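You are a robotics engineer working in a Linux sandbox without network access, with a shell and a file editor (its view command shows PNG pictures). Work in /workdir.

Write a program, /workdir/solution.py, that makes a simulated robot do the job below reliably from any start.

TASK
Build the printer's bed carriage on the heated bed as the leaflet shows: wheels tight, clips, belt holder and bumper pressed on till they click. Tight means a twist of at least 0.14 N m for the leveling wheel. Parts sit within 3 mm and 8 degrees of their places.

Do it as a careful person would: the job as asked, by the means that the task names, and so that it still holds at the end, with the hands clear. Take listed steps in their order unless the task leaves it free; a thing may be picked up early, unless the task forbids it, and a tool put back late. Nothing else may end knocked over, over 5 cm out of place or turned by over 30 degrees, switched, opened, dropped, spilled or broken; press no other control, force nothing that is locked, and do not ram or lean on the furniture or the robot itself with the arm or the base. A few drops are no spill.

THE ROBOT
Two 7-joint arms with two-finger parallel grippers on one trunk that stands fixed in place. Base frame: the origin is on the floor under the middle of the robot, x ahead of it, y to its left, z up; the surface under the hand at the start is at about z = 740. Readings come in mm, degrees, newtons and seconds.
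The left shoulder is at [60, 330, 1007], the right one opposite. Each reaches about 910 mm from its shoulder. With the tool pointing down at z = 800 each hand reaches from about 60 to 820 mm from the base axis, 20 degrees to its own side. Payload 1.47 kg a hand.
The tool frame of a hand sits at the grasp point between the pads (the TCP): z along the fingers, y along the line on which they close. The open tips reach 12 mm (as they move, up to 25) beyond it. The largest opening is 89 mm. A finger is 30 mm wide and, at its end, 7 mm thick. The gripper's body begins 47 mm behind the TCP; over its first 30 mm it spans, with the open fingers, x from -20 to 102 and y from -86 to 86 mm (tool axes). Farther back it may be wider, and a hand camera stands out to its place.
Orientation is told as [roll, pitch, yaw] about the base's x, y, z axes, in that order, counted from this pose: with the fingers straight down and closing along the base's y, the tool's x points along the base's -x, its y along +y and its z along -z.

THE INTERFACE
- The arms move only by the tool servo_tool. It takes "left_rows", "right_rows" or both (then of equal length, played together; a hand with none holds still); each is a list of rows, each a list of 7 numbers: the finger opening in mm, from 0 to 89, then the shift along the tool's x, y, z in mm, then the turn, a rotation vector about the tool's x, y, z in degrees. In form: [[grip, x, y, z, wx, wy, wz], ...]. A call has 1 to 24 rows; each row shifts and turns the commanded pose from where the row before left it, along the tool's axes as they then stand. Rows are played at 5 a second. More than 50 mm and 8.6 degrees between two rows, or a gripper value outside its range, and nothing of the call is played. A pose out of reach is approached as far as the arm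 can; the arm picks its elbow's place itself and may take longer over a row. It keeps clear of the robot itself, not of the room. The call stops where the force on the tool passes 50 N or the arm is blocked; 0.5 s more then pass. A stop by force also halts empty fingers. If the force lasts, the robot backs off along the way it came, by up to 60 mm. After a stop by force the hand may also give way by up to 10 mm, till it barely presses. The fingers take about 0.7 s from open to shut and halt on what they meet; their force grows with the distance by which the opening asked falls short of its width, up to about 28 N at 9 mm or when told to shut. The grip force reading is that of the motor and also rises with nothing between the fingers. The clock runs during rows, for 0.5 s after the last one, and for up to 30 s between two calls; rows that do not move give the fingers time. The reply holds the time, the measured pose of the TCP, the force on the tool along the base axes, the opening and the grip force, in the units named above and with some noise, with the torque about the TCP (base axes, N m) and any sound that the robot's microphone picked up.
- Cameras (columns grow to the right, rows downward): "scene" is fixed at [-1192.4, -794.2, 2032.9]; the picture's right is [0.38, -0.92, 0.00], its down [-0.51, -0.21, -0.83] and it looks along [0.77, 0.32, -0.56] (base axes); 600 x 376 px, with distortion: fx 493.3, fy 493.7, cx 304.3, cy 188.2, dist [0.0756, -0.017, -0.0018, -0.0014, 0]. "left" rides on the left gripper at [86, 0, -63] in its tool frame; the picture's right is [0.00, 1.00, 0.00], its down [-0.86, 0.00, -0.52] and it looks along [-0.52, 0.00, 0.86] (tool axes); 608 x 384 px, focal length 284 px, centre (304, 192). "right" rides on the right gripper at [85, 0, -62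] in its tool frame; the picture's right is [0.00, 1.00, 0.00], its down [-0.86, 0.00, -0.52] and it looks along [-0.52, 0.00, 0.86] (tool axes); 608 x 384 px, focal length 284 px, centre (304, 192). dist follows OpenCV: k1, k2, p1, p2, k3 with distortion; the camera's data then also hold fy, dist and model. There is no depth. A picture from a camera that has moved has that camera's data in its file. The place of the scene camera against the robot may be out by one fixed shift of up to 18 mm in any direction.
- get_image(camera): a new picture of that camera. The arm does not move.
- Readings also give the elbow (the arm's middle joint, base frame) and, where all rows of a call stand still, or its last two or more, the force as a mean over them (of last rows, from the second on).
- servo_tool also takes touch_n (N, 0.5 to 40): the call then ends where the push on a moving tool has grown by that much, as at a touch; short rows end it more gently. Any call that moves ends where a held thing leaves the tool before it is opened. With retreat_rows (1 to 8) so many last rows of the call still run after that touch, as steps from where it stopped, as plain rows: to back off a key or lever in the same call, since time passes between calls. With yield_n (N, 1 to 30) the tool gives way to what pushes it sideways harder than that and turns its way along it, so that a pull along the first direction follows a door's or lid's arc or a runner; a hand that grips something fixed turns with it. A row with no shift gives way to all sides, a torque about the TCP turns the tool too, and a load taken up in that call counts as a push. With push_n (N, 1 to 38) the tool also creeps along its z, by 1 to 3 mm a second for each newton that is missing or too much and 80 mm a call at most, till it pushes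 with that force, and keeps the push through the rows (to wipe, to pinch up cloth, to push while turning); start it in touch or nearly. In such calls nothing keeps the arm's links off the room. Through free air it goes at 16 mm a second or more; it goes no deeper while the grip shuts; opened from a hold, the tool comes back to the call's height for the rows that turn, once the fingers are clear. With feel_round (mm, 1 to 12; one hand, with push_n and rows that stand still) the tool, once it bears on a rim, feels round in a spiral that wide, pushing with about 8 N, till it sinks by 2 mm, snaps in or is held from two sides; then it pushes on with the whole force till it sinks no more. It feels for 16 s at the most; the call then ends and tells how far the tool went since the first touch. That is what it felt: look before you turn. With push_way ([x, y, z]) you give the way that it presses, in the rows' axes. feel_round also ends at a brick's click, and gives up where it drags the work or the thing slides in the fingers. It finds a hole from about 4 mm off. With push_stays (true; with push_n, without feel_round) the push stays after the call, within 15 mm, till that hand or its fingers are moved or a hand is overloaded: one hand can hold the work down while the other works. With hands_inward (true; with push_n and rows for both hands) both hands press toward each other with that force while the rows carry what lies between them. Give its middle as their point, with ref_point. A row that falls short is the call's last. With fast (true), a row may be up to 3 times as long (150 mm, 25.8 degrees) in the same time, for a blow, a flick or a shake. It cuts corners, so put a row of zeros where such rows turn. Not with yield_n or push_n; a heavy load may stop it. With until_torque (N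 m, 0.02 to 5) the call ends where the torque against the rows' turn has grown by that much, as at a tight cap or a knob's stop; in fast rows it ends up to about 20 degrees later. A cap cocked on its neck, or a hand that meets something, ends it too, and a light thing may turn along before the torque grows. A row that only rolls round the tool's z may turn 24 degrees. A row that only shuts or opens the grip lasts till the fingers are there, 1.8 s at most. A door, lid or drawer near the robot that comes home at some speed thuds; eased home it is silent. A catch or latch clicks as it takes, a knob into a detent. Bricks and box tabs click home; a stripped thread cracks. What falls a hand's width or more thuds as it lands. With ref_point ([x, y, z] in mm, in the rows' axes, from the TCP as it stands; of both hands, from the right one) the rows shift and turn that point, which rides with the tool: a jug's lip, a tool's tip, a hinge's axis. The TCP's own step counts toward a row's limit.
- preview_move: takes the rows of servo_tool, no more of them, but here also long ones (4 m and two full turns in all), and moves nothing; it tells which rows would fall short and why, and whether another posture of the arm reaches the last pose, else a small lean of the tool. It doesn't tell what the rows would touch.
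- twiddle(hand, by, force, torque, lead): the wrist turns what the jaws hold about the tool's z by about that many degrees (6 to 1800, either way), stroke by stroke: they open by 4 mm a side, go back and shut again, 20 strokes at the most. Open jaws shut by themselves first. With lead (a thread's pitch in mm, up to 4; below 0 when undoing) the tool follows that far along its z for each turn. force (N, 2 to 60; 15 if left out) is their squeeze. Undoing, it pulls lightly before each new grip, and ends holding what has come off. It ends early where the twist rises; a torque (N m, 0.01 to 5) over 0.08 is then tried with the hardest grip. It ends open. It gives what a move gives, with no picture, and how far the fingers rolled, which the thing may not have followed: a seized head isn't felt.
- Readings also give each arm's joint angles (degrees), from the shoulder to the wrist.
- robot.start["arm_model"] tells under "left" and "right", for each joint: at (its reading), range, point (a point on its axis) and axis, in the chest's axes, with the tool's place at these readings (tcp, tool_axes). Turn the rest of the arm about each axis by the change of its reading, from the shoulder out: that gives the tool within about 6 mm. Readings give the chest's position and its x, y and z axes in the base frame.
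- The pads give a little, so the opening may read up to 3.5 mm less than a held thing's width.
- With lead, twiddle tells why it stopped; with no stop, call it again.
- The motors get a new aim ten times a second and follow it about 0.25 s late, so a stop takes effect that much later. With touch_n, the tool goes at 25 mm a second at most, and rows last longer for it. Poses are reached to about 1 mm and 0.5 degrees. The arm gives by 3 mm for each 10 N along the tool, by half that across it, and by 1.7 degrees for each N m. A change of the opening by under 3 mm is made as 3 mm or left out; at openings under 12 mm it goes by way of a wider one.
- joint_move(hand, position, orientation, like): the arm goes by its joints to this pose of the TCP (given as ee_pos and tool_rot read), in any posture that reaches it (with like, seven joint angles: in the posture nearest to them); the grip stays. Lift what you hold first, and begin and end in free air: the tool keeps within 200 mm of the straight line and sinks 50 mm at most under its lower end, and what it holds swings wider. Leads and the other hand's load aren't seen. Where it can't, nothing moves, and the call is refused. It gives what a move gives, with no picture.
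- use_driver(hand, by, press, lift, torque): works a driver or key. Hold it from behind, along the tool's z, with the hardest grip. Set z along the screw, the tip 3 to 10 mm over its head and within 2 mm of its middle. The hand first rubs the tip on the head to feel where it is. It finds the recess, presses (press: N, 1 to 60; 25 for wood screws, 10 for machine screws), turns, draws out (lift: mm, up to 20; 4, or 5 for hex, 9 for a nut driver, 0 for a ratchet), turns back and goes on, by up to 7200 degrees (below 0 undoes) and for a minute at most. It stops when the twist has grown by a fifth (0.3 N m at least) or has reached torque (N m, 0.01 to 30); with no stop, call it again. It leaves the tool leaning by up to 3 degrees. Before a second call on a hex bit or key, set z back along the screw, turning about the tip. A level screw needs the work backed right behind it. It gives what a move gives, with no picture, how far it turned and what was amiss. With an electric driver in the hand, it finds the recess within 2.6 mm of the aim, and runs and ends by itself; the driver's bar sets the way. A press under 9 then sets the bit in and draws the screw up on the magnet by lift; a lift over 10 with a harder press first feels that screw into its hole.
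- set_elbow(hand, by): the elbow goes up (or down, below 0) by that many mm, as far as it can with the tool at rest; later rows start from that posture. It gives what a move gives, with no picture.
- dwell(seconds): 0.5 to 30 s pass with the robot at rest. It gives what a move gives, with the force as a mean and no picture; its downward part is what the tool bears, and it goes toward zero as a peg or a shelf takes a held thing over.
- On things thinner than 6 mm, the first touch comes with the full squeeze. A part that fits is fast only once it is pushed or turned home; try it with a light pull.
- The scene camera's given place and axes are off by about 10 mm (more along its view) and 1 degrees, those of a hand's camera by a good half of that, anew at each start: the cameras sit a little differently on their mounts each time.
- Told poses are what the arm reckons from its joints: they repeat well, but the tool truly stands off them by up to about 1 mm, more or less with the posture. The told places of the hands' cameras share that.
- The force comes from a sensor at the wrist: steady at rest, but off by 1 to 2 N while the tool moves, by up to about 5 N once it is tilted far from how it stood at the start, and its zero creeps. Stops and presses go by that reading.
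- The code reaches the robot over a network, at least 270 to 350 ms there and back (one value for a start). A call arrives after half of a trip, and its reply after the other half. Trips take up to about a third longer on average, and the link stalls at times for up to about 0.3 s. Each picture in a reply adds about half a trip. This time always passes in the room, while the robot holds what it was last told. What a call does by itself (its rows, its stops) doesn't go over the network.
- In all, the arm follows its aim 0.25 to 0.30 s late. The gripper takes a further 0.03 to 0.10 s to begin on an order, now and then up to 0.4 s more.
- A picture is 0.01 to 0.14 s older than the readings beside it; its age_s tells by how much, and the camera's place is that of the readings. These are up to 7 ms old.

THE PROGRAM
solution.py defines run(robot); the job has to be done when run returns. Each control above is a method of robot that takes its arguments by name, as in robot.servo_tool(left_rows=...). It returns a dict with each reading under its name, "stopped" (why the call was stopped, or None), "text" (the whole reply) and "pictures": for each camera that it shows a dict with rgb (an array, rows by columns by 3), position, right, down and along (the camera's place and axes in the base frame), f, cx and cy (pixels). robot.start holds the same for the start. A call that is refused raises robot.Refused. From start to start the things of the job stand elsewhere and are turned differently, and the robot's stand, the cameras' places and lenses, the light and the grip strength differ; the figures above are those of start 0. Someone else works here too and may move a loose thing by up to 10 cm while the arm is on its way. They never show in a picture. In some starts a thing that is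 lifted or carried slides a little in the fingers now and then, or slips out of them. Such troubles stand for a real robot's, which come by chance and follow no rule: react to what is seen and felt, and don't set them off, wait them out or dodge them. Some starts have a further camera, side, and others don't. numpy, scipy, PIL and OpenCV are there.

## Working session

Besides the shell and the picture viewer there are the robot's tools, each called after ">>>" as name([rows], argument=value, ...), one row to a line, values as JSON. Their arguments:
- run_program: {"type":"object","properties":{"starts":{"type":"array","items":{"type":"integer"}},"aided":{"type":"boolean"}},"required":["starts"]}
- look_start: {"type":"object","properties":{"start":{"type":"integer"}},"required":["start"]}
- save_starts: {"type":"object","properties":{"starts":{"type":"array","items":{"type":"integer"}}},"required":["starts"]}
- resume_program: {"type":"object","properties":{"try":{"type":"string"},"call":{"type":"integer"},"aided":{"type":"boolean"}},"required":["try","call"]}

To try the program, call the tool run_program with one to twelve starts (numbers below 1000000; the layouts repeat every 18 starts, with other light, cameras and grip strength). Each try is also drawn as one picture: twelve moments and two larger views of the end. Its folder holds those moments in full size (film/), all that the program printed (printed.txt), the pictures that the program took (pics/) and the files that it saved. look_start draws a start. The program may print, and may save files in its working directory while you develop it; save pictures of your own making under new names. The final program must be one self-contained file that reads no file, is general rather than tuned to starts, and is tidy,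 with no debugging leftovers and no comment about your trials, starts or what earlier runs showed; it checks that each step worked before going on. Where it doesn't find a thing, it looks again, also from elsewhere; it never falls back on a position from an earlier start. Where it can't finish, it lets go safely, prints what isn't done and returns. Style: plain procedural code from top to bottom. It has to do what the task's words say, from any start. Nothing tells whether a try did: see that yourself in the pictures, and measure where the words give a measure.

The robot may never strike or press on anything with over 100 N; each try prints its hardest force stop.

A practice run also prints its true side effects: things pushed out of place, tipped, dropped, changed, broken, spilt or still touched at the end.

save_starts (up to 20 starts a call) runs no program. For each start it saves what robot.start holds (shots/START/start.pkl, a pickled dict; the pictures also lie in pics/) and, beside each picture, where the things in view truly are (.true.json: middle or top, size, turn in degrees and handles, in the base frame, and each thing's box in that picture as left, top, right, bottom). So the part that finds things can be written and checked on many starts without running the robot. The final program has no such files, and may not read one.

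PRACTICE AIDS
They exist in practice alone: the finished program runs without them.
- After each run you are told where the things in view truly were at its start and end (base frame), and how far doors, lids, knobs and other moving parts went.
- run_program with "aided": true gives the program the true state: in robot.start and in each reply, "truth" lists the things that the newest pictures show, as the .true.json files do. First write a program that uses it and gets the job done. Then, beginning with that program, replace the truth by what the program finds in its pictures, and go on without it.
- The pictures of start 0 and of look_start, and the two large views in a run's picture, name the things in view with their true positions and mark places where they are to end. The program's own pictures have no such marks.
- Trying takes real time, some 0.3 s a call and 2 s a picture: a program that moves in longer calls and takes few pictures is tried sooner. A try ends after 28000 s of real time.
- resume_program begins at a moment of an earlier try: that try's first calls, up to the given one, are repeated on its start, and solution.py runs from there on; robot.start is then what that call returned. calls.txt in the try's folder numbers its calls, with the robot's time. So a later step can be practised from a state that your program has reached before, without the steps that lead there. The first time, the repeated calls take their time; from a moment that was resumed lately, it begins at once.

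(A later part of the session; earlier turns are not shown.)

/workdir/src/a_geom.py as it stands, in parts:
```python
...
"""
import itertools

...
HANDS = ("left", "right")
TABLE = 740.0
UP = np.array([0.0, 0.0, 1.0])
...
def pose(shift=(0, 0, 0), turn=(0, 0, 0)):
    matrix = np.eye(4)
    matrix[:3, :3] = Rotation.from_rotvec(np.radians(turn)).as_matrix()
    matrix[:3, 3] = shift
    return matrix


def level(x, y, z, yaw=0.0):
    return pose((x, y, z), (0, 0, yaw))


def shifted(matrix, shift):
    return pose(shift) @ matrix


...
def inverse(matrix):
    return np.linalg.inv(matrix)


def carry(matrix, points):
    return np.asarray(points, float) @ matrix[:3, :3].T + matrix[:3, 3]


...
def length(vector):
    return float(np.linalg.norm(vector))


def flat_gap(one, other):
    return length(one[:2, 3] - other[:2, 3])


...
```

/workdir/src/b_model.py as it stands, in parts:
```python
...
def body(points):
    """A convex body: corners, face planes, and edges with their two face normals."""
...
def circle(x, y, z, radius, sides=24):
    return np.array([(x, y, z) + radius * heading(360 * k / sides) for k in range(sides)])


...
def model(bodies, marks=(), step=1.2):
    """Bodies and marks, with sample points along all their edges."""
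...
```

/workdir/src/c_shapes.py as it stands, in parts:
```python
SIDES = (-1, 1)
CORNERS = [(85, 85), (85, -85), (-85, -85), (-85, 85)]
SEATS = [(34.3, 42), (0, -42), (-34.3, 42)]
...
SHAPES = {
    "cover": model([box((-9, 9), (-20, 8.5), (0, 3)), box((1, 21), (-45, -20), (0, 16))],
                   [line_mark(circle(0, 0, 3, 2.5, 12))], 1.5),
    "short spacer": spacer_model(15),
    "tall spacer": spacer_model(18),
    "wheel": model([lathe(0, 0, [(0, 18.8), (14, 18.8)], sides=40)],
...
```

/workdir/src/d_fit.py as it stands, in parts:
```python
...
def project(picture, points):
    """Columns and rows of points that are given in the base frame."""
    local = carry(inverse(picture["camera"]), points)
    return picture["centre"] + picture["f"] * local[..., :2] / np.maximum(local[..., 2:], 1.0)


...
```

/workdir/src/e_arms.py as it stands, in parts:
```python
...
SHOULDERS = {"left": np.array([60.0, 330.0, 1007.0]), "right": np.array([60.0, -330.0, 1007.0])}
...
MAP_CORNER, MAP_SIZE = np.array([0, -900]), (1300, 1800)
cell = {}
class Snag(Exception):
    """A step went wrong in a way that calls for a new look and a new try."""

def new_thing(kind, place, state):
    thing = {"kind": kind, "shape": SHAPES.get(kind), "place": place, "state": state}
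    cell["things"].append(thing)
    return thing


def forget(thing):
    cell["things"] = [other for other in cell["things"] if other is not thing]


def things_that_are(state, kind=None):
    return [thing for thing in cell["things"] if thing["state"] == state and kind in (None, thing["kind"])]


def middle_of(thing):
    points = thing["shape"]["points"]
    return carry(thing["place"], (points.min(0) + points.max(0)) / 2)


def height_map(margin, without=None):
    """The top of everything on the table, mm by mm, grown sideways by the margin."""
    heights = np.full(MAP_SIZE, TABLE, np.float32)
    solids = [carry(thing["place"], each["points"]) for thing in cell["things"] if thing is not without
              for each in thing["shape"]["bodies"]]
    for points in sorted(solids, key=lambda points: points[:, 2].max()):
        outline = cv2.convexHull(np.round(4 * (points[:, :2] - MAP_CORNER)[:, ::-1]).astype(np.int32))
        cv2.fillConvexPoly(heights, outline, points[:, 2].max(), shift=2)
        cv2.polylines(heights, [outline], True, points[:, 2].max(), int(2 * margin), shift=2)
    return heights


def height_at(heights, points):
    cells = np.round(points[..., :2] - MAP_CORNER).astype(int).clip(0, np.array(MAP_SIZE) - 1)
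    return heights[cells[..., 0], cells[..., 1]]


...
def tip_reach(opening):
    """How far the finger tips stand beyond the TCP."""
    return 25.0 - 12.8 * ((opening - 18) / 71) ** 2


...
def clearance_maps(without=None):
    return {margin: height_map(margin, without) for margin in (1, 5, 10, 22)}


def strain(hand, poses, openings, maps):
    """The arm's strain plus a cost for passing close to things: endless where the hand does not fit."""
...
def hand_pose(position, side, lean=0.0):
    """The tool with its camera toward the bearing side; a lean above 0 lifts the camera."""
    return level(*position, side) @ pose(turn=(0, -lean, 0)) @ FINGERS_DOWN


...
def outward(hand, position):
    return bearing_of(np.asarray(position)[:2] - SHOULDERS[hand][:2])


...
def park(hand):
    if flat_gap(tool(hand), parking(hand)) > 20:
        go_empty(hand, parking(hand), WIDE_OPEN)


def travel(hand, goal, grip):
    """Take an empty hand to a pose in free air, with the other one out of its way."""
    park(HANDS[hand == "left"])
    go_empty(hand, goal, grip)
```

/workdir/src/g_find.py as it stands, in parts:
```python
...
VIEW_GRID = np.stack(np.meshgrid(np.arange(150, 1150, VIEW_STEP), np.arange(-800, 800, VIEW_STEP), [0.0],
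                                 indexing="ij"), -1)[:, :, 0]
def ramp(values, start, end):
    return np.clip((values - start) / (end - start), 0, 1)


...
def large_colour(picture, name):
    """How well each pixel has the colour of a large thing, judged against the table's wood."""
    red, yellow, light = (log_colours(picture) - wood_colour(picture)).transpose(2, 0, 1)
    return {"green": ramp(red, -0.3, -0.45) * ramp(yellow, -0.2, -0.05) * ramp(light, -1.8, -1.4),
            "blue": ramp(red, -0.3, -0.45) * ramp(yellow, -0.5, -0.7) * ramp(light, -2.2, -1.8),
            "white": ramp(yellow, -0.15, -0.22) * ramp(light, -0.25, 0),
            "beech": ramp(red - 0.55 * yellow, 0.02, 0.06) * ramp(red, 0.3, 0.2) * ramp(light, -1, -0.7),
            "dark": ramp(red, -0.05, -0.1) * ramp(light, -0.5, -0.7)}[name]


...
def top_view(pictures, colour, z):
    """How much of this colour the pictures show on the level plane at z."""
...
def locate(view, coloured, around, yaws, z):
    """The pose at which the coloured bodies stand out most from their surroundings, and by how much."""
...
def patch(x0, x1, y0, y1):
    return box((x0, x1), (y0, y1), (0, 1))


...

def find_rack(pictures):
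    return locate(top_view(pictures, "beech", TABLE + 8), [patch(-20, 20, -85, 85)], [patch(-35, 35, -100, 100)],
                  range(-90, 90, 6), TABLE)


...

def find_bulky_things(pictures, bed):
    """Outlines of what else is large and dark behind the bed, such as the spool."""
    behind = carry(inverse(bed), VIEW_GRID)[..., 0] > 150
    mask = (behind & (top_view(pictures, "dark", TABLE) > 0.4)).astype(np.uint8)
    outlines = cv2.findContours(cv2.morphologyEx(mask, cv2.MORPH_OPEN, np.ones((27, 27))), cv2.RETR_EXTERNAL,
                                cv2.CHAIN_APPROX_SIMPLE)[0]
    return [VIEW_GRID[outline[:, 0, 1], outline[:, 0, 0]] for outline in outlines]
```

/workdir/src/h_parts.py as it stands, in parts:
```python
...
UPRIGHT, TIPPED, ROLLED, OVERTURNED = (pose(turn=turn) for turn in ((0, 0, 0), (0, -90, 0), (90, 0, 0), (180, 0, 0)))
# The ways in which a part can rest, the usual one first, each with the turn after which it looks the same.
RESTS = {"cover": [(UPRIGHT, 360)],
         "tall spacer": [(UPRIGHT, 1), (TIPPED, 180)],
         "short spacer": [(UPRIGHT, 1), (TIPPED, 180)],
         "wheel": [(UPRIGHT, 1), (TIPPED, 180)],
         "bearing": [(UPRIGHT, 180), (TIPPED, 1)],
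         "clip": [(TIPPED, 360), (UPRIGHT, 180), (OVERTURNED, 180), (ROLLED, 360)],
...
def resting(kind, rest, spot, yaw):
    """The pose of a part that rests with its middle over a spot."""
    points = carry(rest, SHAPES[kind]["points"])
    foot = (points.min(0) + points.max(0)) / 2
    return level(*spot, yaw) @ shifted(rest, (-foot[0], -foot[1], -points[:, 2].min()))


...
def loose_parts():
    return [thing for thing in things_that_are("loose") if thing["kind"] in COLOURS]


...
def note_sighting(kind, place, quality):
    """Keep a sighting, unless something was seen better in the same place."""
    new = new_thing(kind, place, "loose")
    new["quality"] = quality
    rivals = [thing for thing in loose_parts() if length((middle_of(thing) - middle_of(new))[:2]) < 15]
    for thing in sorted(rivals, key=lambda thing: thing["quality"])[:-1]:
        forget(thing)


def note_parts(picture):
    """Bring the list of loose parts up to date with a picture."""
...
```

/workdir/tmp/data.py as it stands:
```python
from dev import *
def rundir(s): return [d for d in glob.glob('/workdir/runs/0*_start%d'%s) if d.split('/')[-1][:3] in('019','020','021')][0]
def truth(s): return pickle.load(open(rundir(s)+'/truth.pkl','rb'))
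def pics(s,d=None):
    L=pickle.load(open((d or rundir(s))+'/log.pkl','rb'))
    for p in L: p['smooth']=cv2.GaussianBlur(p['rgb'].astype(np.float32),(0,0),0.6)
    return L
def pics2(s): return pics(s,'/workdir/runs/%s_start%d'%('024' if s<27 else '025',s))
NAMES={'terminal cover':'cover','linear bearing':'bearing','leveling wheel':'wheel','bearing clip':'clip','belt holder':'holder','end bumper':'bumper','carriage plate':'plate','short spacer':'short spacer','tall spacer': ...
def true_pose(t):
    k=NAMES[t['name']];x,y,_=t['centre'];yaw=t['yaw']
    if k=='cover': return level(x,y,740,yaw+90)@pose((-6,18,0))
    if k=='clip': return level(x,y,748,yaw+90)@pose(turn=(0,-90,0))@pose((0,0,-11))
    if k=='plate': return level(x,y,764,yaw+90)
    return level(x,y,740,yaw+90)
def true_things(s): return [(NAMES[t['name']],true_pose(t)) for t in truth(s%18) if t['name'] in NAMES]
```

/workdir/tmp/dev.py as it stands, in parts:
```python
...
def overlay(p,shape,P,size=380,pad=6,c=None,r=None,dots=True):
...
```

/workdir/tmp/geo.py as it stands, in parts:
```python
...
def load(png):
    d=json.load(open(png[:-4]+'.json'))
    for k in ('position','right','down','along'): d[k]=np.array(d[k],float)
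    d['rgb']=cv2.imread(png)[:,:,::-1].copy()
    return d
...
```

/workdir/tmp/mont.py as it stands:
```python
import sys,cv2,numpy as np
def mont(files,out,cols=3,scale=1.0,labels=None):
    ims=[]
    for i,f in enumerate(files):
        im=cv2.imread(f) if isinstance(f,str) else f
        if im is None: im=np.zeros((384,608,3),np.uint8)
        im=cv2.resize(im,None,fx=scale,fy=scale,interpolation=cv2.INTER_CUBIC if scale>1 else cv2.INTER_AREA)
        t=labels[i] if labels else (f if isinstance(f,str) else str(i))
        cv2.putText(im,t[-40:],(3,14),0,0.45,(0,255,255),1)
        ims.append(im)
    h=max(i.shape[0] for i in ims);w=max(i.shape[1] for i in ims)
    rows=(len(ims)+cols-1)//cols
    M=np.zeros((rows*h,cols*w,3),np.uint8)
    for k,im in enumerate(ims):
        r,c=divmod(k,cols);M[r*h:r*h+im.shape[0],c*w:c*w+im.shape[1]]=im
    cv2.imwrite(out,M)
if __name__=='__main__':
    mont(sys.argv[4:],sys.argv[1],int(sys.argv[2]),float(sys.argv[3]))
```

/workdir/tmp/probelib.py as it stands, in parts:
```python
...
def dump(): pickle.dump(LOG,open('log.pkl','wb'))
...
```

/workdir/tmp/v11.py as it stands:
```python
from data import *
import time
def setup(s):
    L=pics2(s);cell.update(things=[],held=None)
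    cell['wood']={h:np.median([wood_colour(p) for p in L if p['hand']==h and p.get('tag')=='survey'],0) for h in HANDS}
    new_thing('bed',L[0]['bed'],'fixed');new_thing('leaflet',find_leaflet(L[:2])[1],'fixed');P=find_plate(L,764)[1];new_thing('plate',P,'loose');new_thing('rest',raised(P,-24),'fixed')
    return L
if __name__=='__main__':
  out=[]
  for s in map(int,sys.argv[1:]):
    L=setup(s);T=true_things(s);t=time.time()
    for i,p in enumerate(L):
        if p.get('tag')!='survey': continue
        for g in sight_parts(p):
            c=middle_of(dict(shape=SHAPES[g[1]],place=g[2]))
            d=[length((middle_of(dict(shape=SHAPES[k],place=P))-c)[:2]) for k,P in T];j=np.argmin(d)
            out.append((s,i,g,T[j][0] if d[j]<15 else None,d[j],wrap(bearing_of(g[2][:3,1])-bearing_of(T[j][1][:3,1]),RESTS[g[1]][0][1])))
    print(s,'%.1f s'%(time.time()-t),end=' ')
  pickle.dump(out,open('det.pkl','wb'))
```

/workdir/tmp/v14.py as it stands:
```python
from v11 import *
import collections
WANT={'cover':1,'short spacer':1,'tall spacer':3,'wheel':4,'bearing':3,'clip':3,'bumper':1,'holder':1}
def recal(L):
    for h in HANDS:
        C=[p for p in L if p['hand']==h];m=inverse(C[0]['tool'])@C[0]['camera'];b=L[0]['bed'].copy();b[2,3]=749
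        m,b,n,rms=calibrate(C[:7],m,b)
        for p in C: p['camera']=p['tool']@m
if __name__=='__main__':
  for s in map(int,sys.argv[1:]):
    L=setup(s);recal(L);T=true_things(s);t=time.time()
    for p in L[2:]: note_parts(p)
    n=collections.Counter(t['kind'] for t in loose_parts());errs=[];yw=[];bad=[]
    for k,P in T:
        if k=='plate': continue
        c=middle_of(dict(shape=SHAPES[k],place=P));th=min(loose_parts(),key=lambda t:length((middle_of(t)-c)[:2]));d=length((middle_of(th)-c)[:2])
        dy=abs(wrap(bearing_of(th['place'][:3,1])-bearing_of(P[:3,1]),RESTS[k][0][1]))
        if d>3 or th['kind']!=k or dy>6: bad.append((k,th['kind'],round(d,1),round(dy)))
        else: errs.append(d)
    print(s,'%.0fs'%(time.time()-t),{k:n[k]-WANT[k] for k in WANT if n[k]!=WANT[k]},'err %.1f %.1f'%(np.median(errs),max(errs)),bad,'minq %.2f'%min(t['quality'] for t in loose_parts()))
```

View /workdir/tmp/a.png

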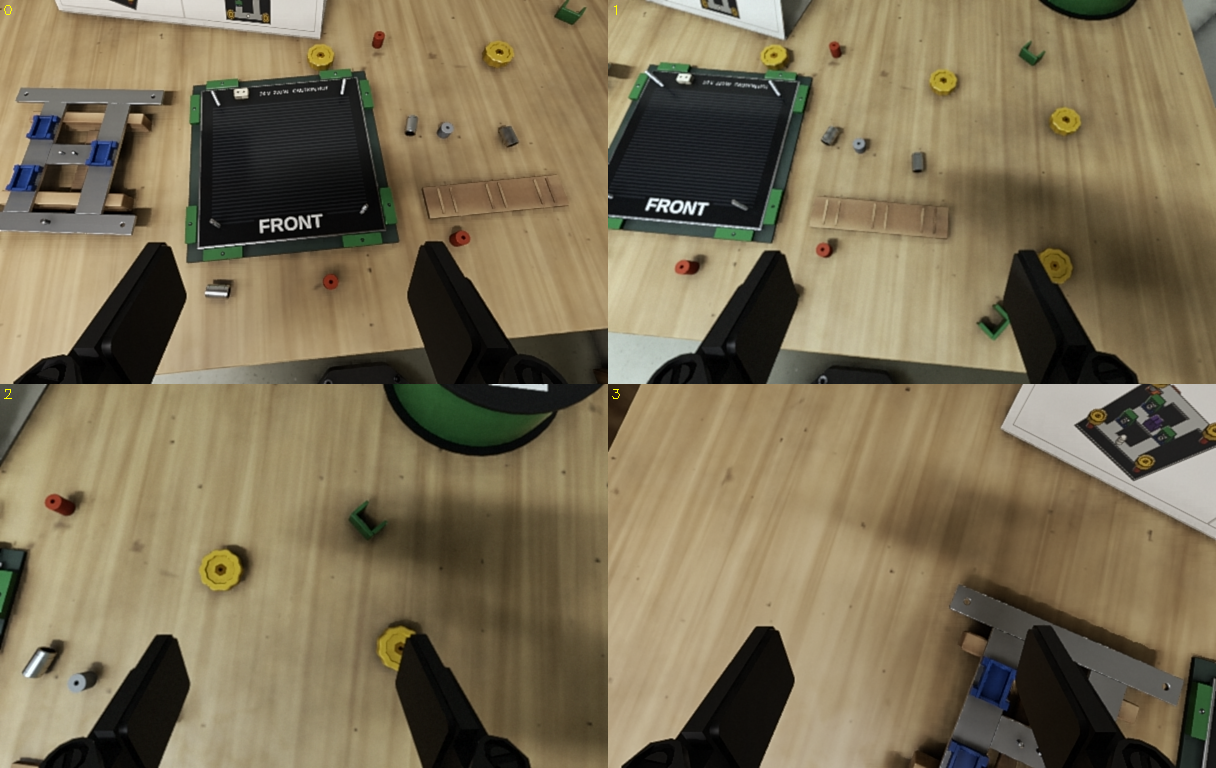

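```bash
cd /workdir
sed -i 's/^import itertools$/import functools\nimport itertools/' src/a_geom.py
cat > src/i_plan.py <<'E'


# ---------------------------------------------------------------- choosing how to take a part and where to put it

# Where the pads pinch: the middle, the turn of the closing line from y, the width, and half the face's size.
# Only the first grip leaves the part free to go into its seat.
GRIPS = {"cover": [((11, -32, 8), 90, 20, (10, 8))],
         "tall spacer": [((0, 0, 9), 0, 16, (4, 9))],
         "short spacer": [((0, 0, 7.5), 0, 16, (4, 7.5))],
         "plate": [((0, 0, 2), 90, 25, (12, 2))],
         "wheel": [((0, 0, 7), 0, 38, (10, 7))],
         "bearing": [((0, 0, 7.5), 90, 24, (6, 6)), ((0, 0, 7.5), 0, 15, (12, 4))],
         "clip": [((0, 0, 11), 0, 30, (8, 11)), ((0, 0, 11), 90, 16, (15, 11))],
         "bumper": [((0, 0, 8), 0, 16, (4, 8))],
         "holder": [((0, 0, 10), 90, 18, (12, 10)), ((0, 0, 5), 0, 30, (9, 5))]}
# How high above a part's underside the finger tips have to stay: where it lies loose, and in its seat.
FLOORS = {"cover": (4.2, 4.2), "tall spacer": (2.5, 2.5), "short spacer": (2.5, 2.5), "plate": (-4, -4),
          "wheel": (2.5, 2.5), "bearing": (2.5, 7), "clip": (1.5, 6.5), "bumper": (2.5, 4), "holder": (2.5, 4)}
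GAP = 13.0
RELAY_COST = 3.0


def lean_of(matrix):
    return float(np.degrees(np.arctan2(matrix[2, 0], -matrix[2, 2])))


def rest_of(kind, place):
    return int(np.argmax([rest[2, :3] @ place[2, :3] for rest, _ in RESTS[kind]]))


def alike(kind, place):
    """The poses in which the part looks the same as in this one."""
    middle = middle_of({"shape": SHAPES[kind], "place": place})
    period = RESTS[kind][rest_of(kind, place)][1]
    return np.array([level(*middle, turn) @ shifted(place, -middle) for turn in range(0, 360, max(period, 15))])


@functools.cache
def grasps(kind, grip, rests, seating):
    """Poses of the tool on the part that suit both rests, each as deep as it may go, and their costs."""
    middle, turn, width, half = GRIPS[kind][grip]
    frame, tip = level(*middle, turn), tip_reach(width)
    stands = [resting(kind, RESTS[kind][rest][0], (0, 0, 0), 0) for rest in rests]
    face = carry(frame, list(itertools.product(np.linspace(-1, 1, 9) * half[0], [0], np.linspace(-1, 1, 9) * half[1])))
    backs = np.array(list(itertools.product(range(-14, 15), [0], np.arange(-tip - 8, -tip + 20, 0.5))))
    poses, costs = [], []
    for angle, flip in itertools.product(range(0, 360, 5), (0, 180)):
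        turned = frame @ pose(turn=(0, angle, 0)) @ hand_pose((0, 0, 0), flip)
        leans = np.array([lean_of(stand @ turned) for stand in stands])
        if any(abs((stand @ turned)[2, 1]) > 0.1 for stand in stands) or leans.min() < -36 or leans.max() > 66:
            continue
        touched = carry(inverse(turned), face) - backs[:, None]
        shares = (ramp(np.abs(touched[..., 0]), 15, 13) * ramp(touched[..., 2], tip + 0.5, tip - 1.5)).mean(1)
        for stand, floor in zip(stands, (FLOORS[kind][0], FLOORS[kind][seating])):
            for side in SIDES:
                shares *= carry(stand @ turned, backs + (15 * side, 0, tip))[:, 2] > floor - 0.01
        best = (shares - 0.004 * np.abs(backs[:, 0]) + 0.0001 * backs[:, 2]).argmax()
        if shares[best] > 0.2 and (kind != "plate" or abs(leans[0]) < 21):
            poses.append(turned @ pose(backs[best]))
            costs.append(2 * max(0, 0.7 - shares[best]) + 0.015 * np.abs(leans).sum() + 0.5 * grip)
    return np.array(poses), np.array(costs)


def grasp_costs(hand, part, places, poses, width, maps):
    """The cost of each grasp on each of the part's places, higher where such a grasp has failed."""
    tools = (places[:, None] @ poses).reshape(-1, 4, 4)
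    costs = strain(hand, tools, (width, width + GAP), maps)
    for failed in cell["failed"]:
        near = np.linalg.norm(tools[:, :3, 3] - failed[:3, 3], axis=1) < 25
        costs += 1.5 * near * ((tools[:, :3, :3] * failed[:3, :3]).sum((1, 2)) > 2.75)
    return costs.reshape(len(places), len(poses))


def best_transfer(part, start, goal, seating, maps):
    """The cheapest way to take a part from one pose to another in a single hold."""
    kind, best = part["kind"], {"cost": np.inf}
    starts, goals = alike(kind, start), alike(kind, goal)
    for grip, hand in itertools.product(range(1 if seating else len(GRIPS[kind])), HANDS):
        poses, costs = grasps(kind, grip, (rest_of(kind, start), rest_of(kind, goal)), seating)
        if len(poses):
            width = GRIPS[kind][grip][2]
            taking, giving = (grasp_costs(hand, part, ends, poses, width, maps) for ends in (starts, goals))
            costs = costs + taking.min(0) + giving.min(0) + flat_gap(start, goal) / 500 + 0.3 * (hand != cell["busy"])
            k = costs.argmin()
            if costs[k] < best["cost"]:
                best = {"cost": costs[k], "part": part, "hand": hand, "grasp": poses[k], "width": width,
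                        "start": starts[taking[:, k].argmin()], "goal": goals[giving[:, k].argmin()],
                        "seating": seating}
    return best


def relay_spots(without):
    """A few bare spots among the things on the table that both hands reach with ease."""
    spots = VIEW_GRID[::6, ::6].reshape(-1, 3) + TABLE * UP
    spots = spots[(spots[:, :2] @ cell["area"][:, :2].T + cell["area"][:, 2]).max(1) < 0]
    reaches = np.array([np.linalg.norm((spots - SHOULDERS[hand])[:, :2], axis=1) for hand in HANDS])
    costs = np.abs(reaches - 480).max(0) + 60 * (height_at(height_map(60, without), spots) > TABLE)
    costs[height_at(height_map(42, without), spots) > TABLE] = np.inf
    chosen = []
    while len(chosen) < 7 and np.isfinite(costs.min()):
        chosen.append(spots[costs.argmin()])
        costs[np.linalg.norm(spots - chosen[-1], axis=1) < 80] = np.inf
    return chosen


def best_relay(part, goal, maps):
    """The first leg of the cheapest way to the goal with a new hold taken on the table."""
    kind, best = part["kind"], {"cost": np.inf}
    for spot, rest in itertools.product(relay_spots(part), sorted({0, rest_of(kind, part["place"]), rest_of(kind, goal)})):
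        turn, period = RESTS[kind][rest]
        for yaw in range(0, period, 30):
            between = resting(kind, turn, spot, yaw)
            first = best_transfer(part, part["place"], between, False, maps)
            if first["cost"] + RELAY_COST < best["cost"]:
                cost = first["cost"] + RELAY_COST + min(best_transfer(part, between, goal, True, maps)["cost"], 20)
                if cost < best["cost"]:
                    best = dict(first, cost=cost)
    return best


def plan_next_move(kind, goal):
    """Which part to take toward the goal, with which hand, and how."""
    maps = [(part, clearance_maps(part)) for part in things_that_are("loose", kind)]
    plans = [best_transfer(part, part["place"], goal, True, each) for part, each in maps]
    if kind != "plate" and min(plan["cost"] for plan in plans) > RELAY_COST + 3:
        plans += [best_relay(part, goal, each) for part, each in maps]
    plan = min(plans, key=lambda plan: plan["cost"])
    if np.isinf(plan["cost"]):
        raise Snag(f"no hand can take the {kind}")
    return plan


def turning_range(wheel):
    """The hand, its grasp and the bearings between which it turns a wheel farthest in one stroke."""
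    maps, best = clearance_maps(wheel), (30.0, None)
    poses, _ = grasps("wheel", 0, (0, 0), True)
    for hand, grasp in itertools.product(HANDS, poses):
        if -1 < lean_of(grasp) < 16 and grasp[0, 0] > 0:
            sides = outward(hand, wheel["place"][:3, 3]) + np.arange(-130, 131, 5)
            tools = np.array([level(*wheel["place"][:3, 3], side) @ grasp for side in sides])
            ends = np.flatnonzero(np.diff(np.r_[False, strain(hand, tools, (38, 38 + GAP), maps) < 2.9, False]))
            for first, last in zip(sides[ends[::2]], sides[ends[1::2] - 1]):
                worth = last - first - 5 * lean_of(grasp) + 20 * (hand == cell["busy"])
                if worth > best[0]:
                    best = (worth, (hand, grasp, last, first))
    if best[1] is None:
        raise Snag("no hand can turn the wheel")
    return best[1]


def pressing_pose(part):
    """The hand, and the pose in which its shut finger tips stand on top of a part."""
    top = carry(part["place"], part["shape"]["points"][:, 2].max() * UP) + tip_reach(0) * UP
    poses = np.array([hand_pose(top, side) for side in range(0, 360, 15)])
    maps = clearance_maps(part)
    costs = np.array([strain(hand, poses, [0], maps) + 0.5 * (hand != cell["busy"]) for hand in HANDS])
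    if np.isinf(costs.min()):
        raise Snag(f"no hand can press the {part['kind']}")
    hand, k = np.unravel_index(costs.argmin(), costs.shape)
    return HANDS[hand], poses[k]
E
python3 - <<'E'
s=open('/workdir/src/h_parts.py').read()
s=s.replace('''RESTS = {"cover": [(UPRIGHT, 360)],''','''RESTS = {"cover": [(UPRIGHT, 360)], "plate": [(UPRIGHT, 360)],''')
open('/workdir/src/h_parts.py','w').write(s)
s=open('/workdir/src/e_arms.py').read()
s=s.replace('''    park(HANDS[hand == "left"])
''','''    park(HANDS[hand == "left"])
    cell["busy"] = hand
''')
s=s.replace('''def new_thing(kind, place, state):
    thing = {"kind": kind, "shape": SHAPES.get(kind), "place": place, "state": state}''','''def new_thing(kind, place, state, **more):
    thing = {"kind": kind, "shape": SHAPES.get(kind), "place": place, "state": state, "quality": 0.0, **more}''')
open('/workdir/src/e_arms.py','w').write(s)
s=open('/workdir/src/h_parts.py').read()
s=s.replace('''    new = new_thing(kind, place, "loose")
    new["quality"] = quality
''','''    new = new_thing(kind, place, "loose", quality=quality)
''')
open('/workdir/src/h_parts.py','w').write(s)
s=open('/workdir/src/g_find.py').read()
s=s.replace('''"dark": ramp(red, -0.05, -0.1) * ramp(light, -0.5, -0.7)}''','''"dark": np.maximum(ramp(red, -0.05, -0.1) * ramp(light, -0.5, -0.7), ramp(light, -1.4, -1.7))}''')
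s=s.replace('''def find_rack(pictures):
    return locate(top_view(pictures, "beech", TABLE + 8), [patch(-20, 20, -85, 85)], [patch(-35, 35, -100, 100)],
                  range(-90, 90, 6), TABLE)''','''def find_rack(pictures, bed):
    view = top_view(pictures, "beech", TABLE + 8) * (np.linalg.norm((VIEW_GRID - bed[:3, 3])[..., :2], axis=2) < 520)
    return locate(view.astype(np.float32), [patch(-20, 20, -85, 85)], [patch(-35, 35, -100, 100)],
                  range(-90, 90, 6), TABLE)''')
i=s.index('def find_bulky_things')
s=s[:i]+'''def find_bulky_things(pictures, bed):
    """Models of what else is large and dark behind the bed, such as the spool."""
    behind = carry(inverse(bed), VIEW_GRID)[..., 0] > 150
    mask = (behind & (top_view(pictures, "dark", TABLE) > 0.6)).astype(np.uint8)
    outlines = cv2.findContours(cv2.morphologyEx(mask, cv2.MORPH_OPEN, np.ones((15, 15))), cv2.RETR_EXTERNAL,
                                cv2.CHAIN_APPROX_SIMPLE)[0]
    feet = [VIEW_GRID[outline[:, 0, 1], outline[:, 0, 0]] for outline in outlines]
    return [model([body(np.vstack([foot, foot + 80 * UP]))], (), 200.0) for foot in feet]
'''
open('/workdir/src/g_find.py','w').write(s)
E
cd tmp && cat > v16.py <<'E'
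from v11 import *
ims=[];lab=[]
def hm(extra=()):
    H=height_map(1);im=cv2.applyColorMap(np.clip((H-740)**0.5*18,0,255).astype('u1'),cv2.COLORMAP_TURBO)
    for x in extra: cv2.circle(im,(int(x[1]+900),int(x[0])),9,(255,255,255),-1)
    return cv2.resize(im[150:1150,100:1700][::-1,::-1],None,fx=0.25,fy=0.25,interpolation=cv2.INTER_AREA)
def world(s):
    L=setup(s);bed=L[0]['bed'];sc,R=find_rack(L,bed);new_thing('rack',R,'loose')
    for m in find_bulky_things(L,bed): new_thing('bulk',level(0,0,TABLE),'fixed',shape=m)
    for p in L[2:]: note_parts(p)
    for k,P in true_things(s):
        c=middle_of(dict(shape=SHAPES[k],place=P))
        if k!='plate' and min(length((middle_of(t)-c)[:2]) for t in loose_parts())>10: new_thing(k,P,'loose',quality=1)
    for t in loose_parts():
        if t['quality']<0.8: forget(t)
    cell['area']=ConvexHull([middle_of(t)[:2] for t in things_that_are('loose')]).equations
    pickle.dump({k:cell[k] for k in('things','area','wood')},open('world%d.pkl'%(s%18),'wb'))
    print(s,'rack %.2f'%sc,R[:2,3]-bed[:2,3],end='; ')
    cv2.imwrite('hm%d.png'%(s%18),hm(relay_spots(None)))
if __name__=='__main__':
    for s in map(int,sys.argv[1:]): world(s)
E
(python3 v16.py $(seq 18 26) > o1 & python3 v16.py $(seq 27 35) > o2; wait; cat o1 o2); python3 mont.py a.png 4 1.0 $(for i in $(seq 0 17); do echo hm$i.png; done)
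```

```text
18 rack 0.33 [ -74.92 -249.86]; 19 rack 0.37 [ -79.31 -247.58]; 20 rack 0.24 [ -78.96 -248.39]; 21 rack 0.32 [ -79.44 -250.01]; 22 rack 0.37 [ -80.42 -249.46]; 23 rack 0.33 [ -79.96 -245.2 ]; 24 rack 0.34 [ -78.24 -248.87]; 25 rack 0.37 [ -79.74 -247.48]; 26 rack 0.29 [ -79.3  -247.25]; 27 rack 0.35 [ -79.75 -249.52]; 28 rack 0.37 [ -79.95 -249.35]; 29 rack 0.32 [ -79.71 -247.44]; 30 rack 0.37 [ -79.29 -250.22]; 31 rack 0.36 [ -79.47 -249.59]; 32 rack 0.29 [ -79.92 -247.44]; 33 rack 0.26 [ -79.28 -246.98]; 34 rack 0.35 [ -78.96 -249.72]; 35 rack 0.28 [ -78.87 -246.58]; 
```

View /workdir/tmp/a.png

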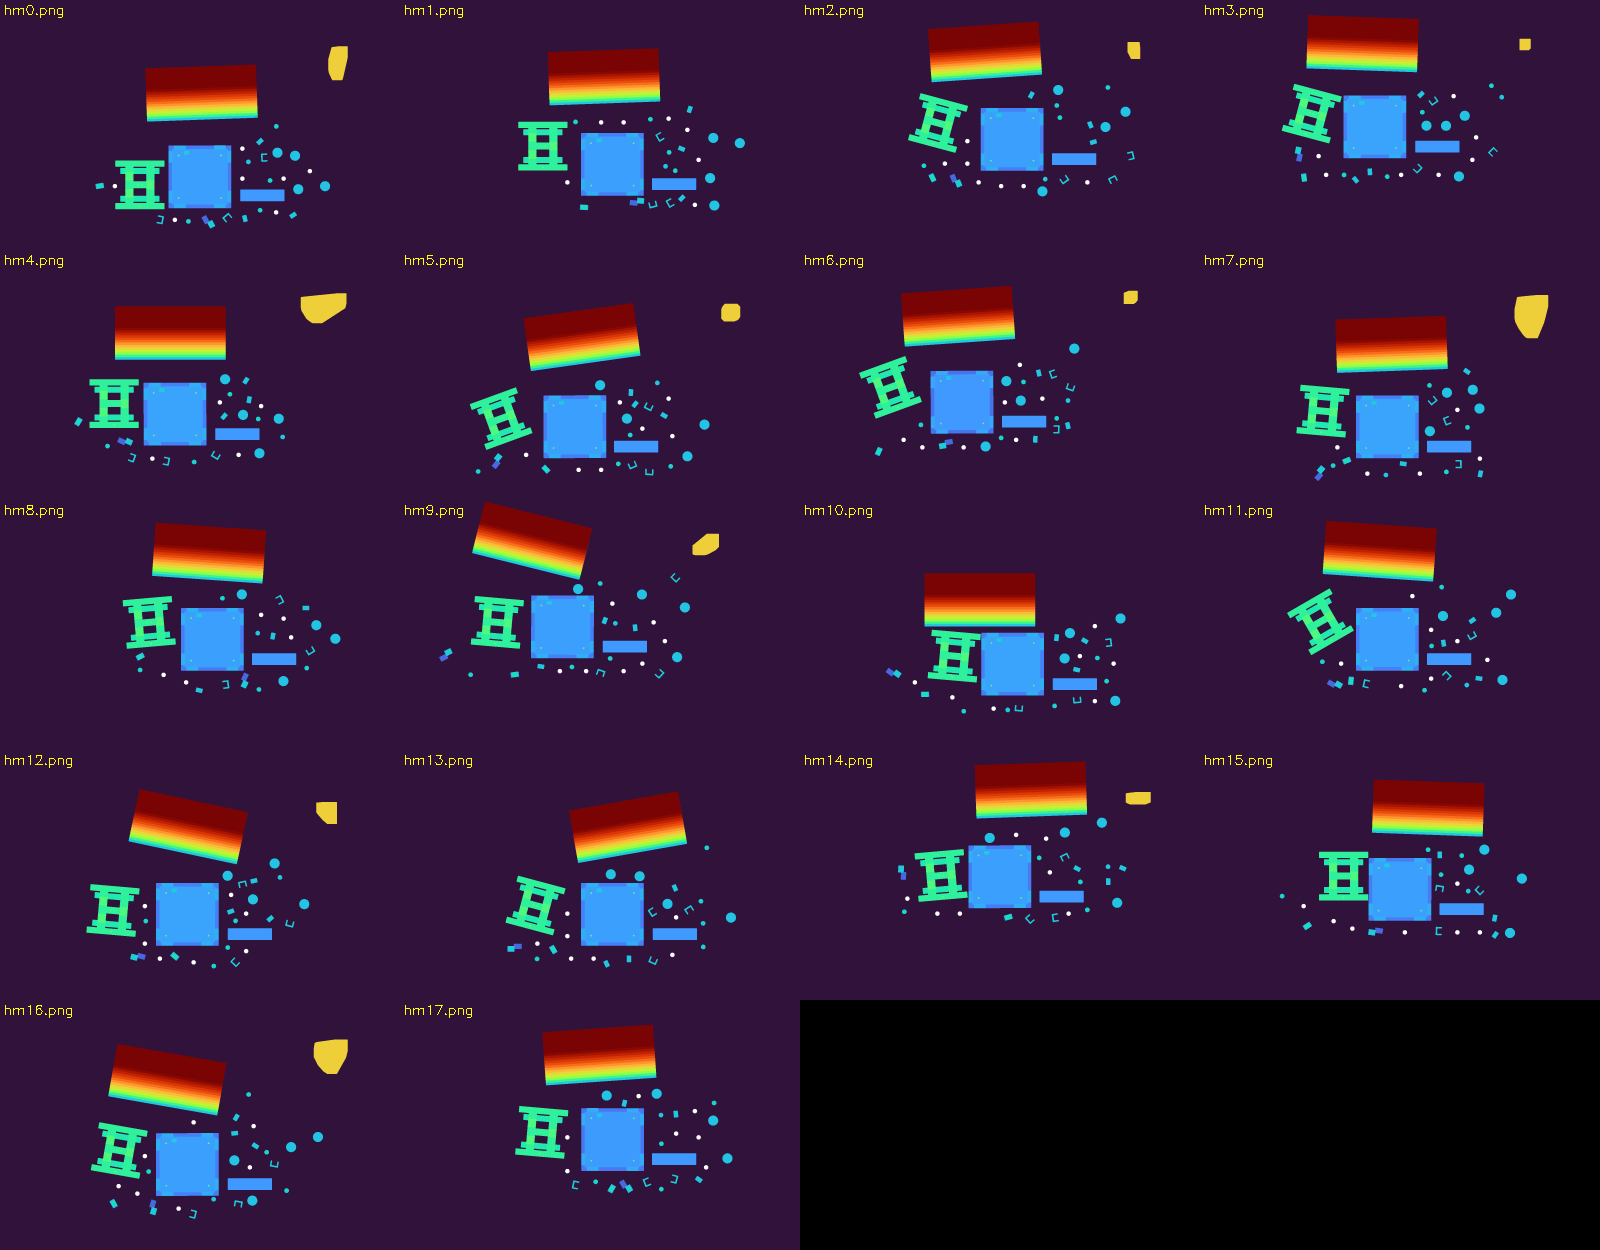

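```bash
cd /workdir && python3 - <<'E'
s=open('/workdir/src/g_find.py').read()
s=s[:s.index('\n\ndef find_bulky_things')]
s=s.replace(''' * ramp(light, -1, -0.7),
            "dark": np.maximum(ramp(red, -0.05, -0.1) * ramp(light, -0.5, -0.7), ramp(light, -1.4, -1.7))}''',''' * ramp(light, -1, -0.7)}''')
open('/workdir/src/g_find.py','w').write(s)
s=open('/workdir/src/e_arms.py').read()
s=s.replace('''    """The top of everything on the table, mm by mm, grown sideways by the margin."""
    heights = np.full(MAP_SIZE, TABLE, np.float32)
''','''    """The top of everything on the table, mm by mm, grown sideways by the margin.

    The back of the table, beyond the farthest of the job's things, counts as cluttered.
    """
    heights = np.full(MAP_SIZE, TABLE, np.float32)
    backs = [carry(thing["place"], thing["shape"]["points"])[:, 0].max() for thing in cell["things"]
             if thing["kind"] != "leaflet"]
    heights[int(max(backs, default=MAP_SIZE[0]) + 70 - margin):] = TABLE + 70
''')
s=s.replace('''    for points in sorted(solids, key=lambda points: points[:, 2].max()):
        outline = cv2.convexHull(np.round(4 * (points[:, :2] - MAP_CORNER)[:, ::-1]).astype(np.int32))
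        cv2.fillConvexPoly(heights, outline, points[:, 2].max(), shift=2)
        cv2.polylines(heights, [outline], True, points[:, 2].max(), int(2 * margin), shift=2)
    return heights''','''    for points in sorted(solids, key=lambda points: points[:, 2].max()):
        outline = cv2.convexHull(np.round(4 * (points[:, :2] - MAP_CORNER)[:, ::-1]).astype(np.int32))
        cv2.fillConvexPoly(heights, outline, points[:, 2].max(), shift=2)
        cv2.polylines(heights, [outline], True, points[:, 2].max(), int(2 * margin), shift=2)
    backs = [carry(thing["place"], thing["shape"]["points"])[:, 0].max() for thing in cell["things"]
             if thing["kind"] != "leaflet"]
    clutter = int(max(backs, default=MAP_SIZE[0]) + 70 - margin)
    heights[clutter:] = np.maximum(heights[clutter:], TABLE + 70)
    return heights''')
s=s.replace('''    backs = [carry(thing["place"], thing["shape"]["points"])[:, 0].max() for thing in cell["things"]
             if thing["kind"] != "leaflet"]
    heights[int(max(backs, default=MAP_SIZE[0]) + 70 - margin):] = TABLE + 70
''','')
open('/workdir/src/e_arms.py','w').write(s)
E
cat > src/k_job.py <<'E'


# ---------------------------------------------------------------- the job

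# The leaflet's steps: the part, what it goes on, and its pose there.
STEPS = ([("cover", "bed", level(*CORNERS[0], 0))]
         + [("tall spacer", "bed", level(*corner, 0)) for corner in CORNERS[1:]]
         + [("short spacer", "bed", level(*CORNERS[0], 3)), ("plate", "bed", level(0, 0, 18))]
         + [("wheel", "plate", level(*corner, 4)) for corner in CORNERS]
         + [("bearing", "plate", level(*seat, 6)) for seat in SEATS]
         + [("clip", "plate", level(*seat, 4)) for seat in SEATS]
         + [("bumper", "plate", level(-85, 0, 4)), ("holder", "plate", level(0, 0, 4))])
E
cd tmp && cat > v17.py <<'E'
from dev import *
import time
def dry(s):
    cell.update(pickle.load(open('world%d.pkl'%s,'rb')));cell.update(failed=[],busy='left');cell['things']=[t for t in cell['things'] if t['kind']!='bulk']
    out=[];t0=time.time()
    for kind,on,seat in STEPS:
        base=[t for t in cell['things'] if t['kind']==on][0];goal=base['place']@seat
        try:
            for k in range(4):
                p=plan_next_move(kind,goal);p['part']['place']=p['goal'];cell['busy']=p['hand']
                ls=lean_of(p['start']@p['grasp']),lean_of(p['goal']@p['grasp'])
                if p['cost']>3.5 or ls[0]!=0 and kind!='clip' and abs(ls[0])>1 or kind=='clip': out.append('%s%s:%s%.0f/%.0f c%.1f'%('' if p['seating'] else '~',kind[:2],p['hand'][0],*ls,p['cost']))
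                if p['seating']: break
            else: out.append('LOOP')
            p['part']['state']='fitted'
            if kind=='wheel':
                h,g,a,b=turning_range(p['part']);cell['busy']=h
                if a-b<250: out.append('turn %s %.0f l%.0f'%(h[0],a-b,lean_of(g)))
            if kind in('clip','bumper','holder'): cell['busy']=pressing_pose(p['part'])[0]
        except Snag as e: out.append('FAIL %s'%e)
    print(s,'%.0fs'%(time.time()-t0),' | '.join(out))
for s in map(int,sys.argv[1:]): dry(s)
E
(python3 v17.py $(seq 0 8) > o1 2>&1 & python3 v17.py $(seq 9 17) > o2 2>&1; wait; cat o1 o2)
```

```text
0 12s ta:l5/5 c0.6 | ta:l5/5 c0.5 | ta:r5/5 c1.4 | sh:r5/5 c0.8 | be:r-15/-15 c2.6 | ~cl:r55/-35 c7.5 | cl:r0/0 c0.6 | ~cl:r5/5 c7.9 | cl:r65/-25 c4.3 | ~cl:r-0/0 c8.6 | cl:l65/-25 c5.0
1 12s FAIL no hand can take the cover | ta:r5/5 c0.8 | ta:r-5/-5 c0.5 | ta:r-5/-5 c0.8 | be:r15/15 c2.3 | ~cl:r-35/55 c6.8 | cl:r0/0 c0.6 | ~cl:l60/-30 c6.6 | cl:l0/0 c0.8 | ~cl:r0/0 c8.0 | cl:l65/-25 c4.9
2 11s co:r10/10 c3.1 | ta:r-5/-5 c0.4 | ta:r5/5 c0.7 | ta:r15/15 c1.6 | sh:r10/10 c1.1 | wh:r10/10 c1.3 | be:r15/15 c2.0 | ~cl:r-30/60 c6.8 | cl:r0/0 c0.7 | cl:r65/-25 c6.7 | ~cl:r-30/60 c6.8 | cl:r0/0 c0.8
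3 11s co:l5/5 c2.8 | ta:l20/20 c0.8 | ta:l-5/-5 c0.4 | ta:r15/15 c2.0 | sh:r50/50 c5.9 | wh:l10/10 c0.9 | turn l 110 l10 | wh:r5/5 c1.3 | be:r20/20 c2.4 | ~cl:r60/-30 c6.4 | cl:l0/0 c1.0 | ~cl:r60/-30 c6.8 | cl:l0/0 c0.9 | ~cl:r-30/60 c7.0 | cl:l0/0 c1.1
4 5s ta:l5/5 c0.4 | ta:l-5/-5 c0.4 | ta:l5/5 c1.0 | sh:l15/15 c1.8 | wh:l5/5 c0.5 | cl:r65/-25 c5.4 | cl:l65/-25 c4.7 | cl:l65/-25 c5.5
5 8s co:l-5/-5 c2.8 | ta:l5/5 c0.6 | ta:l-5/-5 c0.4 | ta:l-5/-5 c1.1 | sh:r5/5 c1.4 | wh:r-5/-5 c1.3 | cl:r65/-25 c5.6 | ~cl:l-30/60 c6.5 | cl:l0/0 c0.6 | ~cl:l-30/60 c6.3 | cl:l0/0 c0.6 | bu:l-10/-10 c1.2
6 9s ta:l5/5 c0.5 | ta:l-5/-5 c0.3 | ta:l5/5 c1.1 | sh:l20/20 c2.0 | wh:r5/5 c1.8 | cl:l65/-25 c5.2 | ~cl:l60/-30 c6.4 | cl:l0/0 c0.6 | cl:r65/-25 c6.5
7 14s ta:r5/5 c0.4 | ta:r-5/-5 c0.7 | ta:r-10/-10 c1.0 | cl:r65/-25 c6.0 | ~cl:r55/-35 c6.0 | cl:r0/0 c0.5 | ~cl:l55/-35 c6.7 | cl:l0/0 c0.6
8 9s co:r10/10 c3.3 | ta:r15/15 c0.6 | ta:r-5/-5 c0.5 | ta:r-5/-5 c1.1 | sh:r10/10 c0.9 | wh:r10/10 c1.3 | cl:r65/-25 c6.2 | cl:r65/-25 c5.7 | ~cl:r0/0 c9.5 | cl:r65/-25 c5.8 | bu:r5/5 c0.8
9 11s ta:l10/10 c0.8 | ta:l-5/-5 c0.4 | ta:l35/35 c2.0 | sh:l10/10 c1.1 | wh:l20/20 c1.4 | wh:r20/20 c1.8 | turn l 150 l5 | wh:r15/15 c2.0 | be:l20/20 c2.3 | ~cl:l-30/60 c6.0 | cl:l0/0 c0.6 | cl:r65/-25 c6.6 | cl:r65/-25 c6.6 | bu:l5/5 c1.0
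10 10s ta:l5/5 c0.7 | ta:r-5/-5 c1.0 | ta:r-5/-5 c1.1 | ~cl:r-35/55 c6.4 | cl:r0/0 c0.6 | cl:l65/-25 c5.8 | ~cl:l55/-35 c6.0 | cl:l0/0 c0.5
11 11s ta:l10/10 c0.6 | ta:l-5/-5 c0.4 | ta:r20/20 c1.8 | wh:r20/20 c1.9 | wh:r5/5 c1.8 | be:r10/10 c1.8 | cl:r65/-25 c6.1 | ~cl:l-30/60 c6.2 | cl:l0/0 c0.6 | ~cl:r-30/60 c6.6 | cl:r0/0 c0.7
12 5s ta:l5/5 c0.5 | ta:l-5/-5 c0.3 | ta:l-5/-5 c0.6 | sh:r5/5 c1.4 | wh:l10/10 c1.0 | cl:l65/-25 c4.9 | cl:l65/-25 c4.7 | ~cl:r5/5 c8.5 | cl:l65/-25 c5.0
13 10s ta:r-5/-5 c1.0 | ta:r-5/-5 c0.7 | ta:r5/5 c1.3 | wh:l5/5 c0.5 | wh:r5/5 c0.7 | cl:l65/-25 c6.3 | ~cl:r-30/60 c7.3 | cl:r0/0 c0.6 | ~cl:r0/0 c8.2 | cl:r65/-25 c4.3
14 9s co:l30/30 c3.9 | ta:r5/5 c0.6 | ta:r-5/-5 c0.6 | ta:r-5/-5 c1.0 | sh:r25/25 c3.4 | wh:l25/25 c1.5 | wh:r5/5 c1.4 | wh:r20/20 c1.7 | wh:r30/30 c2.7 | be:r15/15 c2.1 | cl:r65/-25 c6.5 | cl:l65/-25 c6.0 | ~cl:r5/5 c10.4 | cl:r65/-25 c6.0
15 11s ta:r-5/-5 c0.6 | ta:r5/5 c0.7 | ta:r10/10 c1.0 | sh:r20/20 c1.6 | wh:r15/15 c1.8 | ~cl:r55/-35 c6.3 | cl:r0/0 c0.8 | ~cl:r-30/60 c6.5 | cl:r0/0 c0.6 | ~cl:r-25/65 c7.5 | cl:r0/0 c0.5 | bu:l-5/-5 c1.6
16 6s ta:r-5/-5 c0.6 | ta:r-5/-5 c0.8 | ta:r10/10 c1.3 | sh:r-5/-5 c1.0 | be:r20/20 c2.3 | cl:l65/-25 c5.1 | cl:r65/-25 c4.7 | ~cl:r-30/60 c6.2 | cl:r0/0 c0.4 | ho:r10/10 c1.3
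17 9s co:l10/10 c3.0 | ta:r-5/-5 c0.8 | ta:r-5/-5 c0.5 | ta:r5/5 c1.3 | sh:r10/10 c1.0 | wh:r10/10 c1.4 | wh:r20/20 c1.6 | be:r10/10 c3.1 | ~cl:r-30/60 c6.0 | cl:r0/0 c0.6 | cl:r65/-25 c5.8 | ~cl:r-25/65 c7.7 | cl:r0/0 c0.7
```

```bash
cd /workdir && python3 - <<'E'
s=open('/workdir/src/i_plan.py').read()
old=s[s.index("        for stand, floor in zip(stands"):s.index("    return np.array(poses), np.array(costs)")]
new='''        clear = [np.min([carry(stand @ turned, backs + (15 * side, 0, tip))[:, 2] for side in SIDES], 0) - floor
                 for stand, floor in zip(stands, (FLOORS[kind][0], FLOORS[kind][seating]))]
        for extra in (0, 4, 8):
            worth = shares * (clear[0] > extra - 0.01) * (clear[1] > -0.01)
            best = (worth - 0.004 * np.abs(backs[:, 0]) + 0.0001 * backs[:, 2]).argmax()
            if worth[best] > 0.2 and (kind != "plate" or abs(leans[0]) < 21):
                poses.append(turned @ pose(backs[best]))
                costs.append(2 * max(0, 0.7 - worth[best]) + 0.015 * np.abs(leans).sum() + 0.5 * grip + 0.4 * extra)
'''
s=s.replace(old,new)
s=s.replace("costs = strain(hand, tools, (width, width + GAP), maps)","costs = strain(hand, tools, (width + 3, width + GAP), maps)")
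s=s.replace('''    poses, _ = grasps("wheel", 0, (0, 0), True)
    for hand, grasp in itertools.product(HANDS, poses):
        if -1 < lean_of(grasp) < 16 and grasp[0, 0] > 0:''','''    for hand, (grasp, cost) in itertools.product(HANDS, zip(*grasps("wheel", 0, (0, 0), True))):
        if -1 < lean_of(grasp) < 16 and grasp[0, 0] > 0 and cost < 1.5:''')
open('/workdir/src/i_plan.py','w').write(s)
E
cd tmp; sed -i "s/if p\['cost'\]>3.5 or ls\[0\]!=0 and kind!='clip' and abs(ls\[0\])>1 or kind=='clip'/if p['cost']>2.5 and kind!='clip' or p['cost']>9/" v17.py
(python3 v17.py $(seq 0 8) > o1 2>&1 & python3 v17.py $(seq 9 17) > o2 2>&1; wait; cat o1 o2)
python3 - <<'E'
from v11 import *
L=pics2(19);P=[P for k,P in true_things(19) if k=='cover'][0]
ims=[overlay(p,SHAPES['cover'],P,300,30,dots=False) for p in L if (np.abs(project(p,P[:3,3])-p['centre'])<p['centre']-20).all()]
mont(ims[:4],'a.png',4)
E
```

```text
0 22s be:r-15/-15 c2.6
1 16s co:l-10/-10 c3.4
2 24s co:r10/10 c3.1
3 25s co:l5/5 c2.8 | sh:r50/50 c5.9 | turn l 110 l10
4 9s co:l0/0 c2.7
5 17s be:r0/0 c2.7
6 19s 
7 29s 
8 16s co:r10/10 c3.3 | ~cl:r0/0 c9.5
9 25s turn l 150 l5
10 20s co:l0/0 c3.5
11 24s 
12 10s co:l0/0 c3.0
13 21s co:l-0/0 c2.6
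14 21s sh:r25/25 c3.4 | wh:r30/30 c2.7 | ~cl:r5/5 c10.4
15 22s co:l-0/0 c2.8 | be:r-0/0 c2.7
16 11s 
17 17s co:l10/10 c3.0 | be:r10/10 c3.1
```

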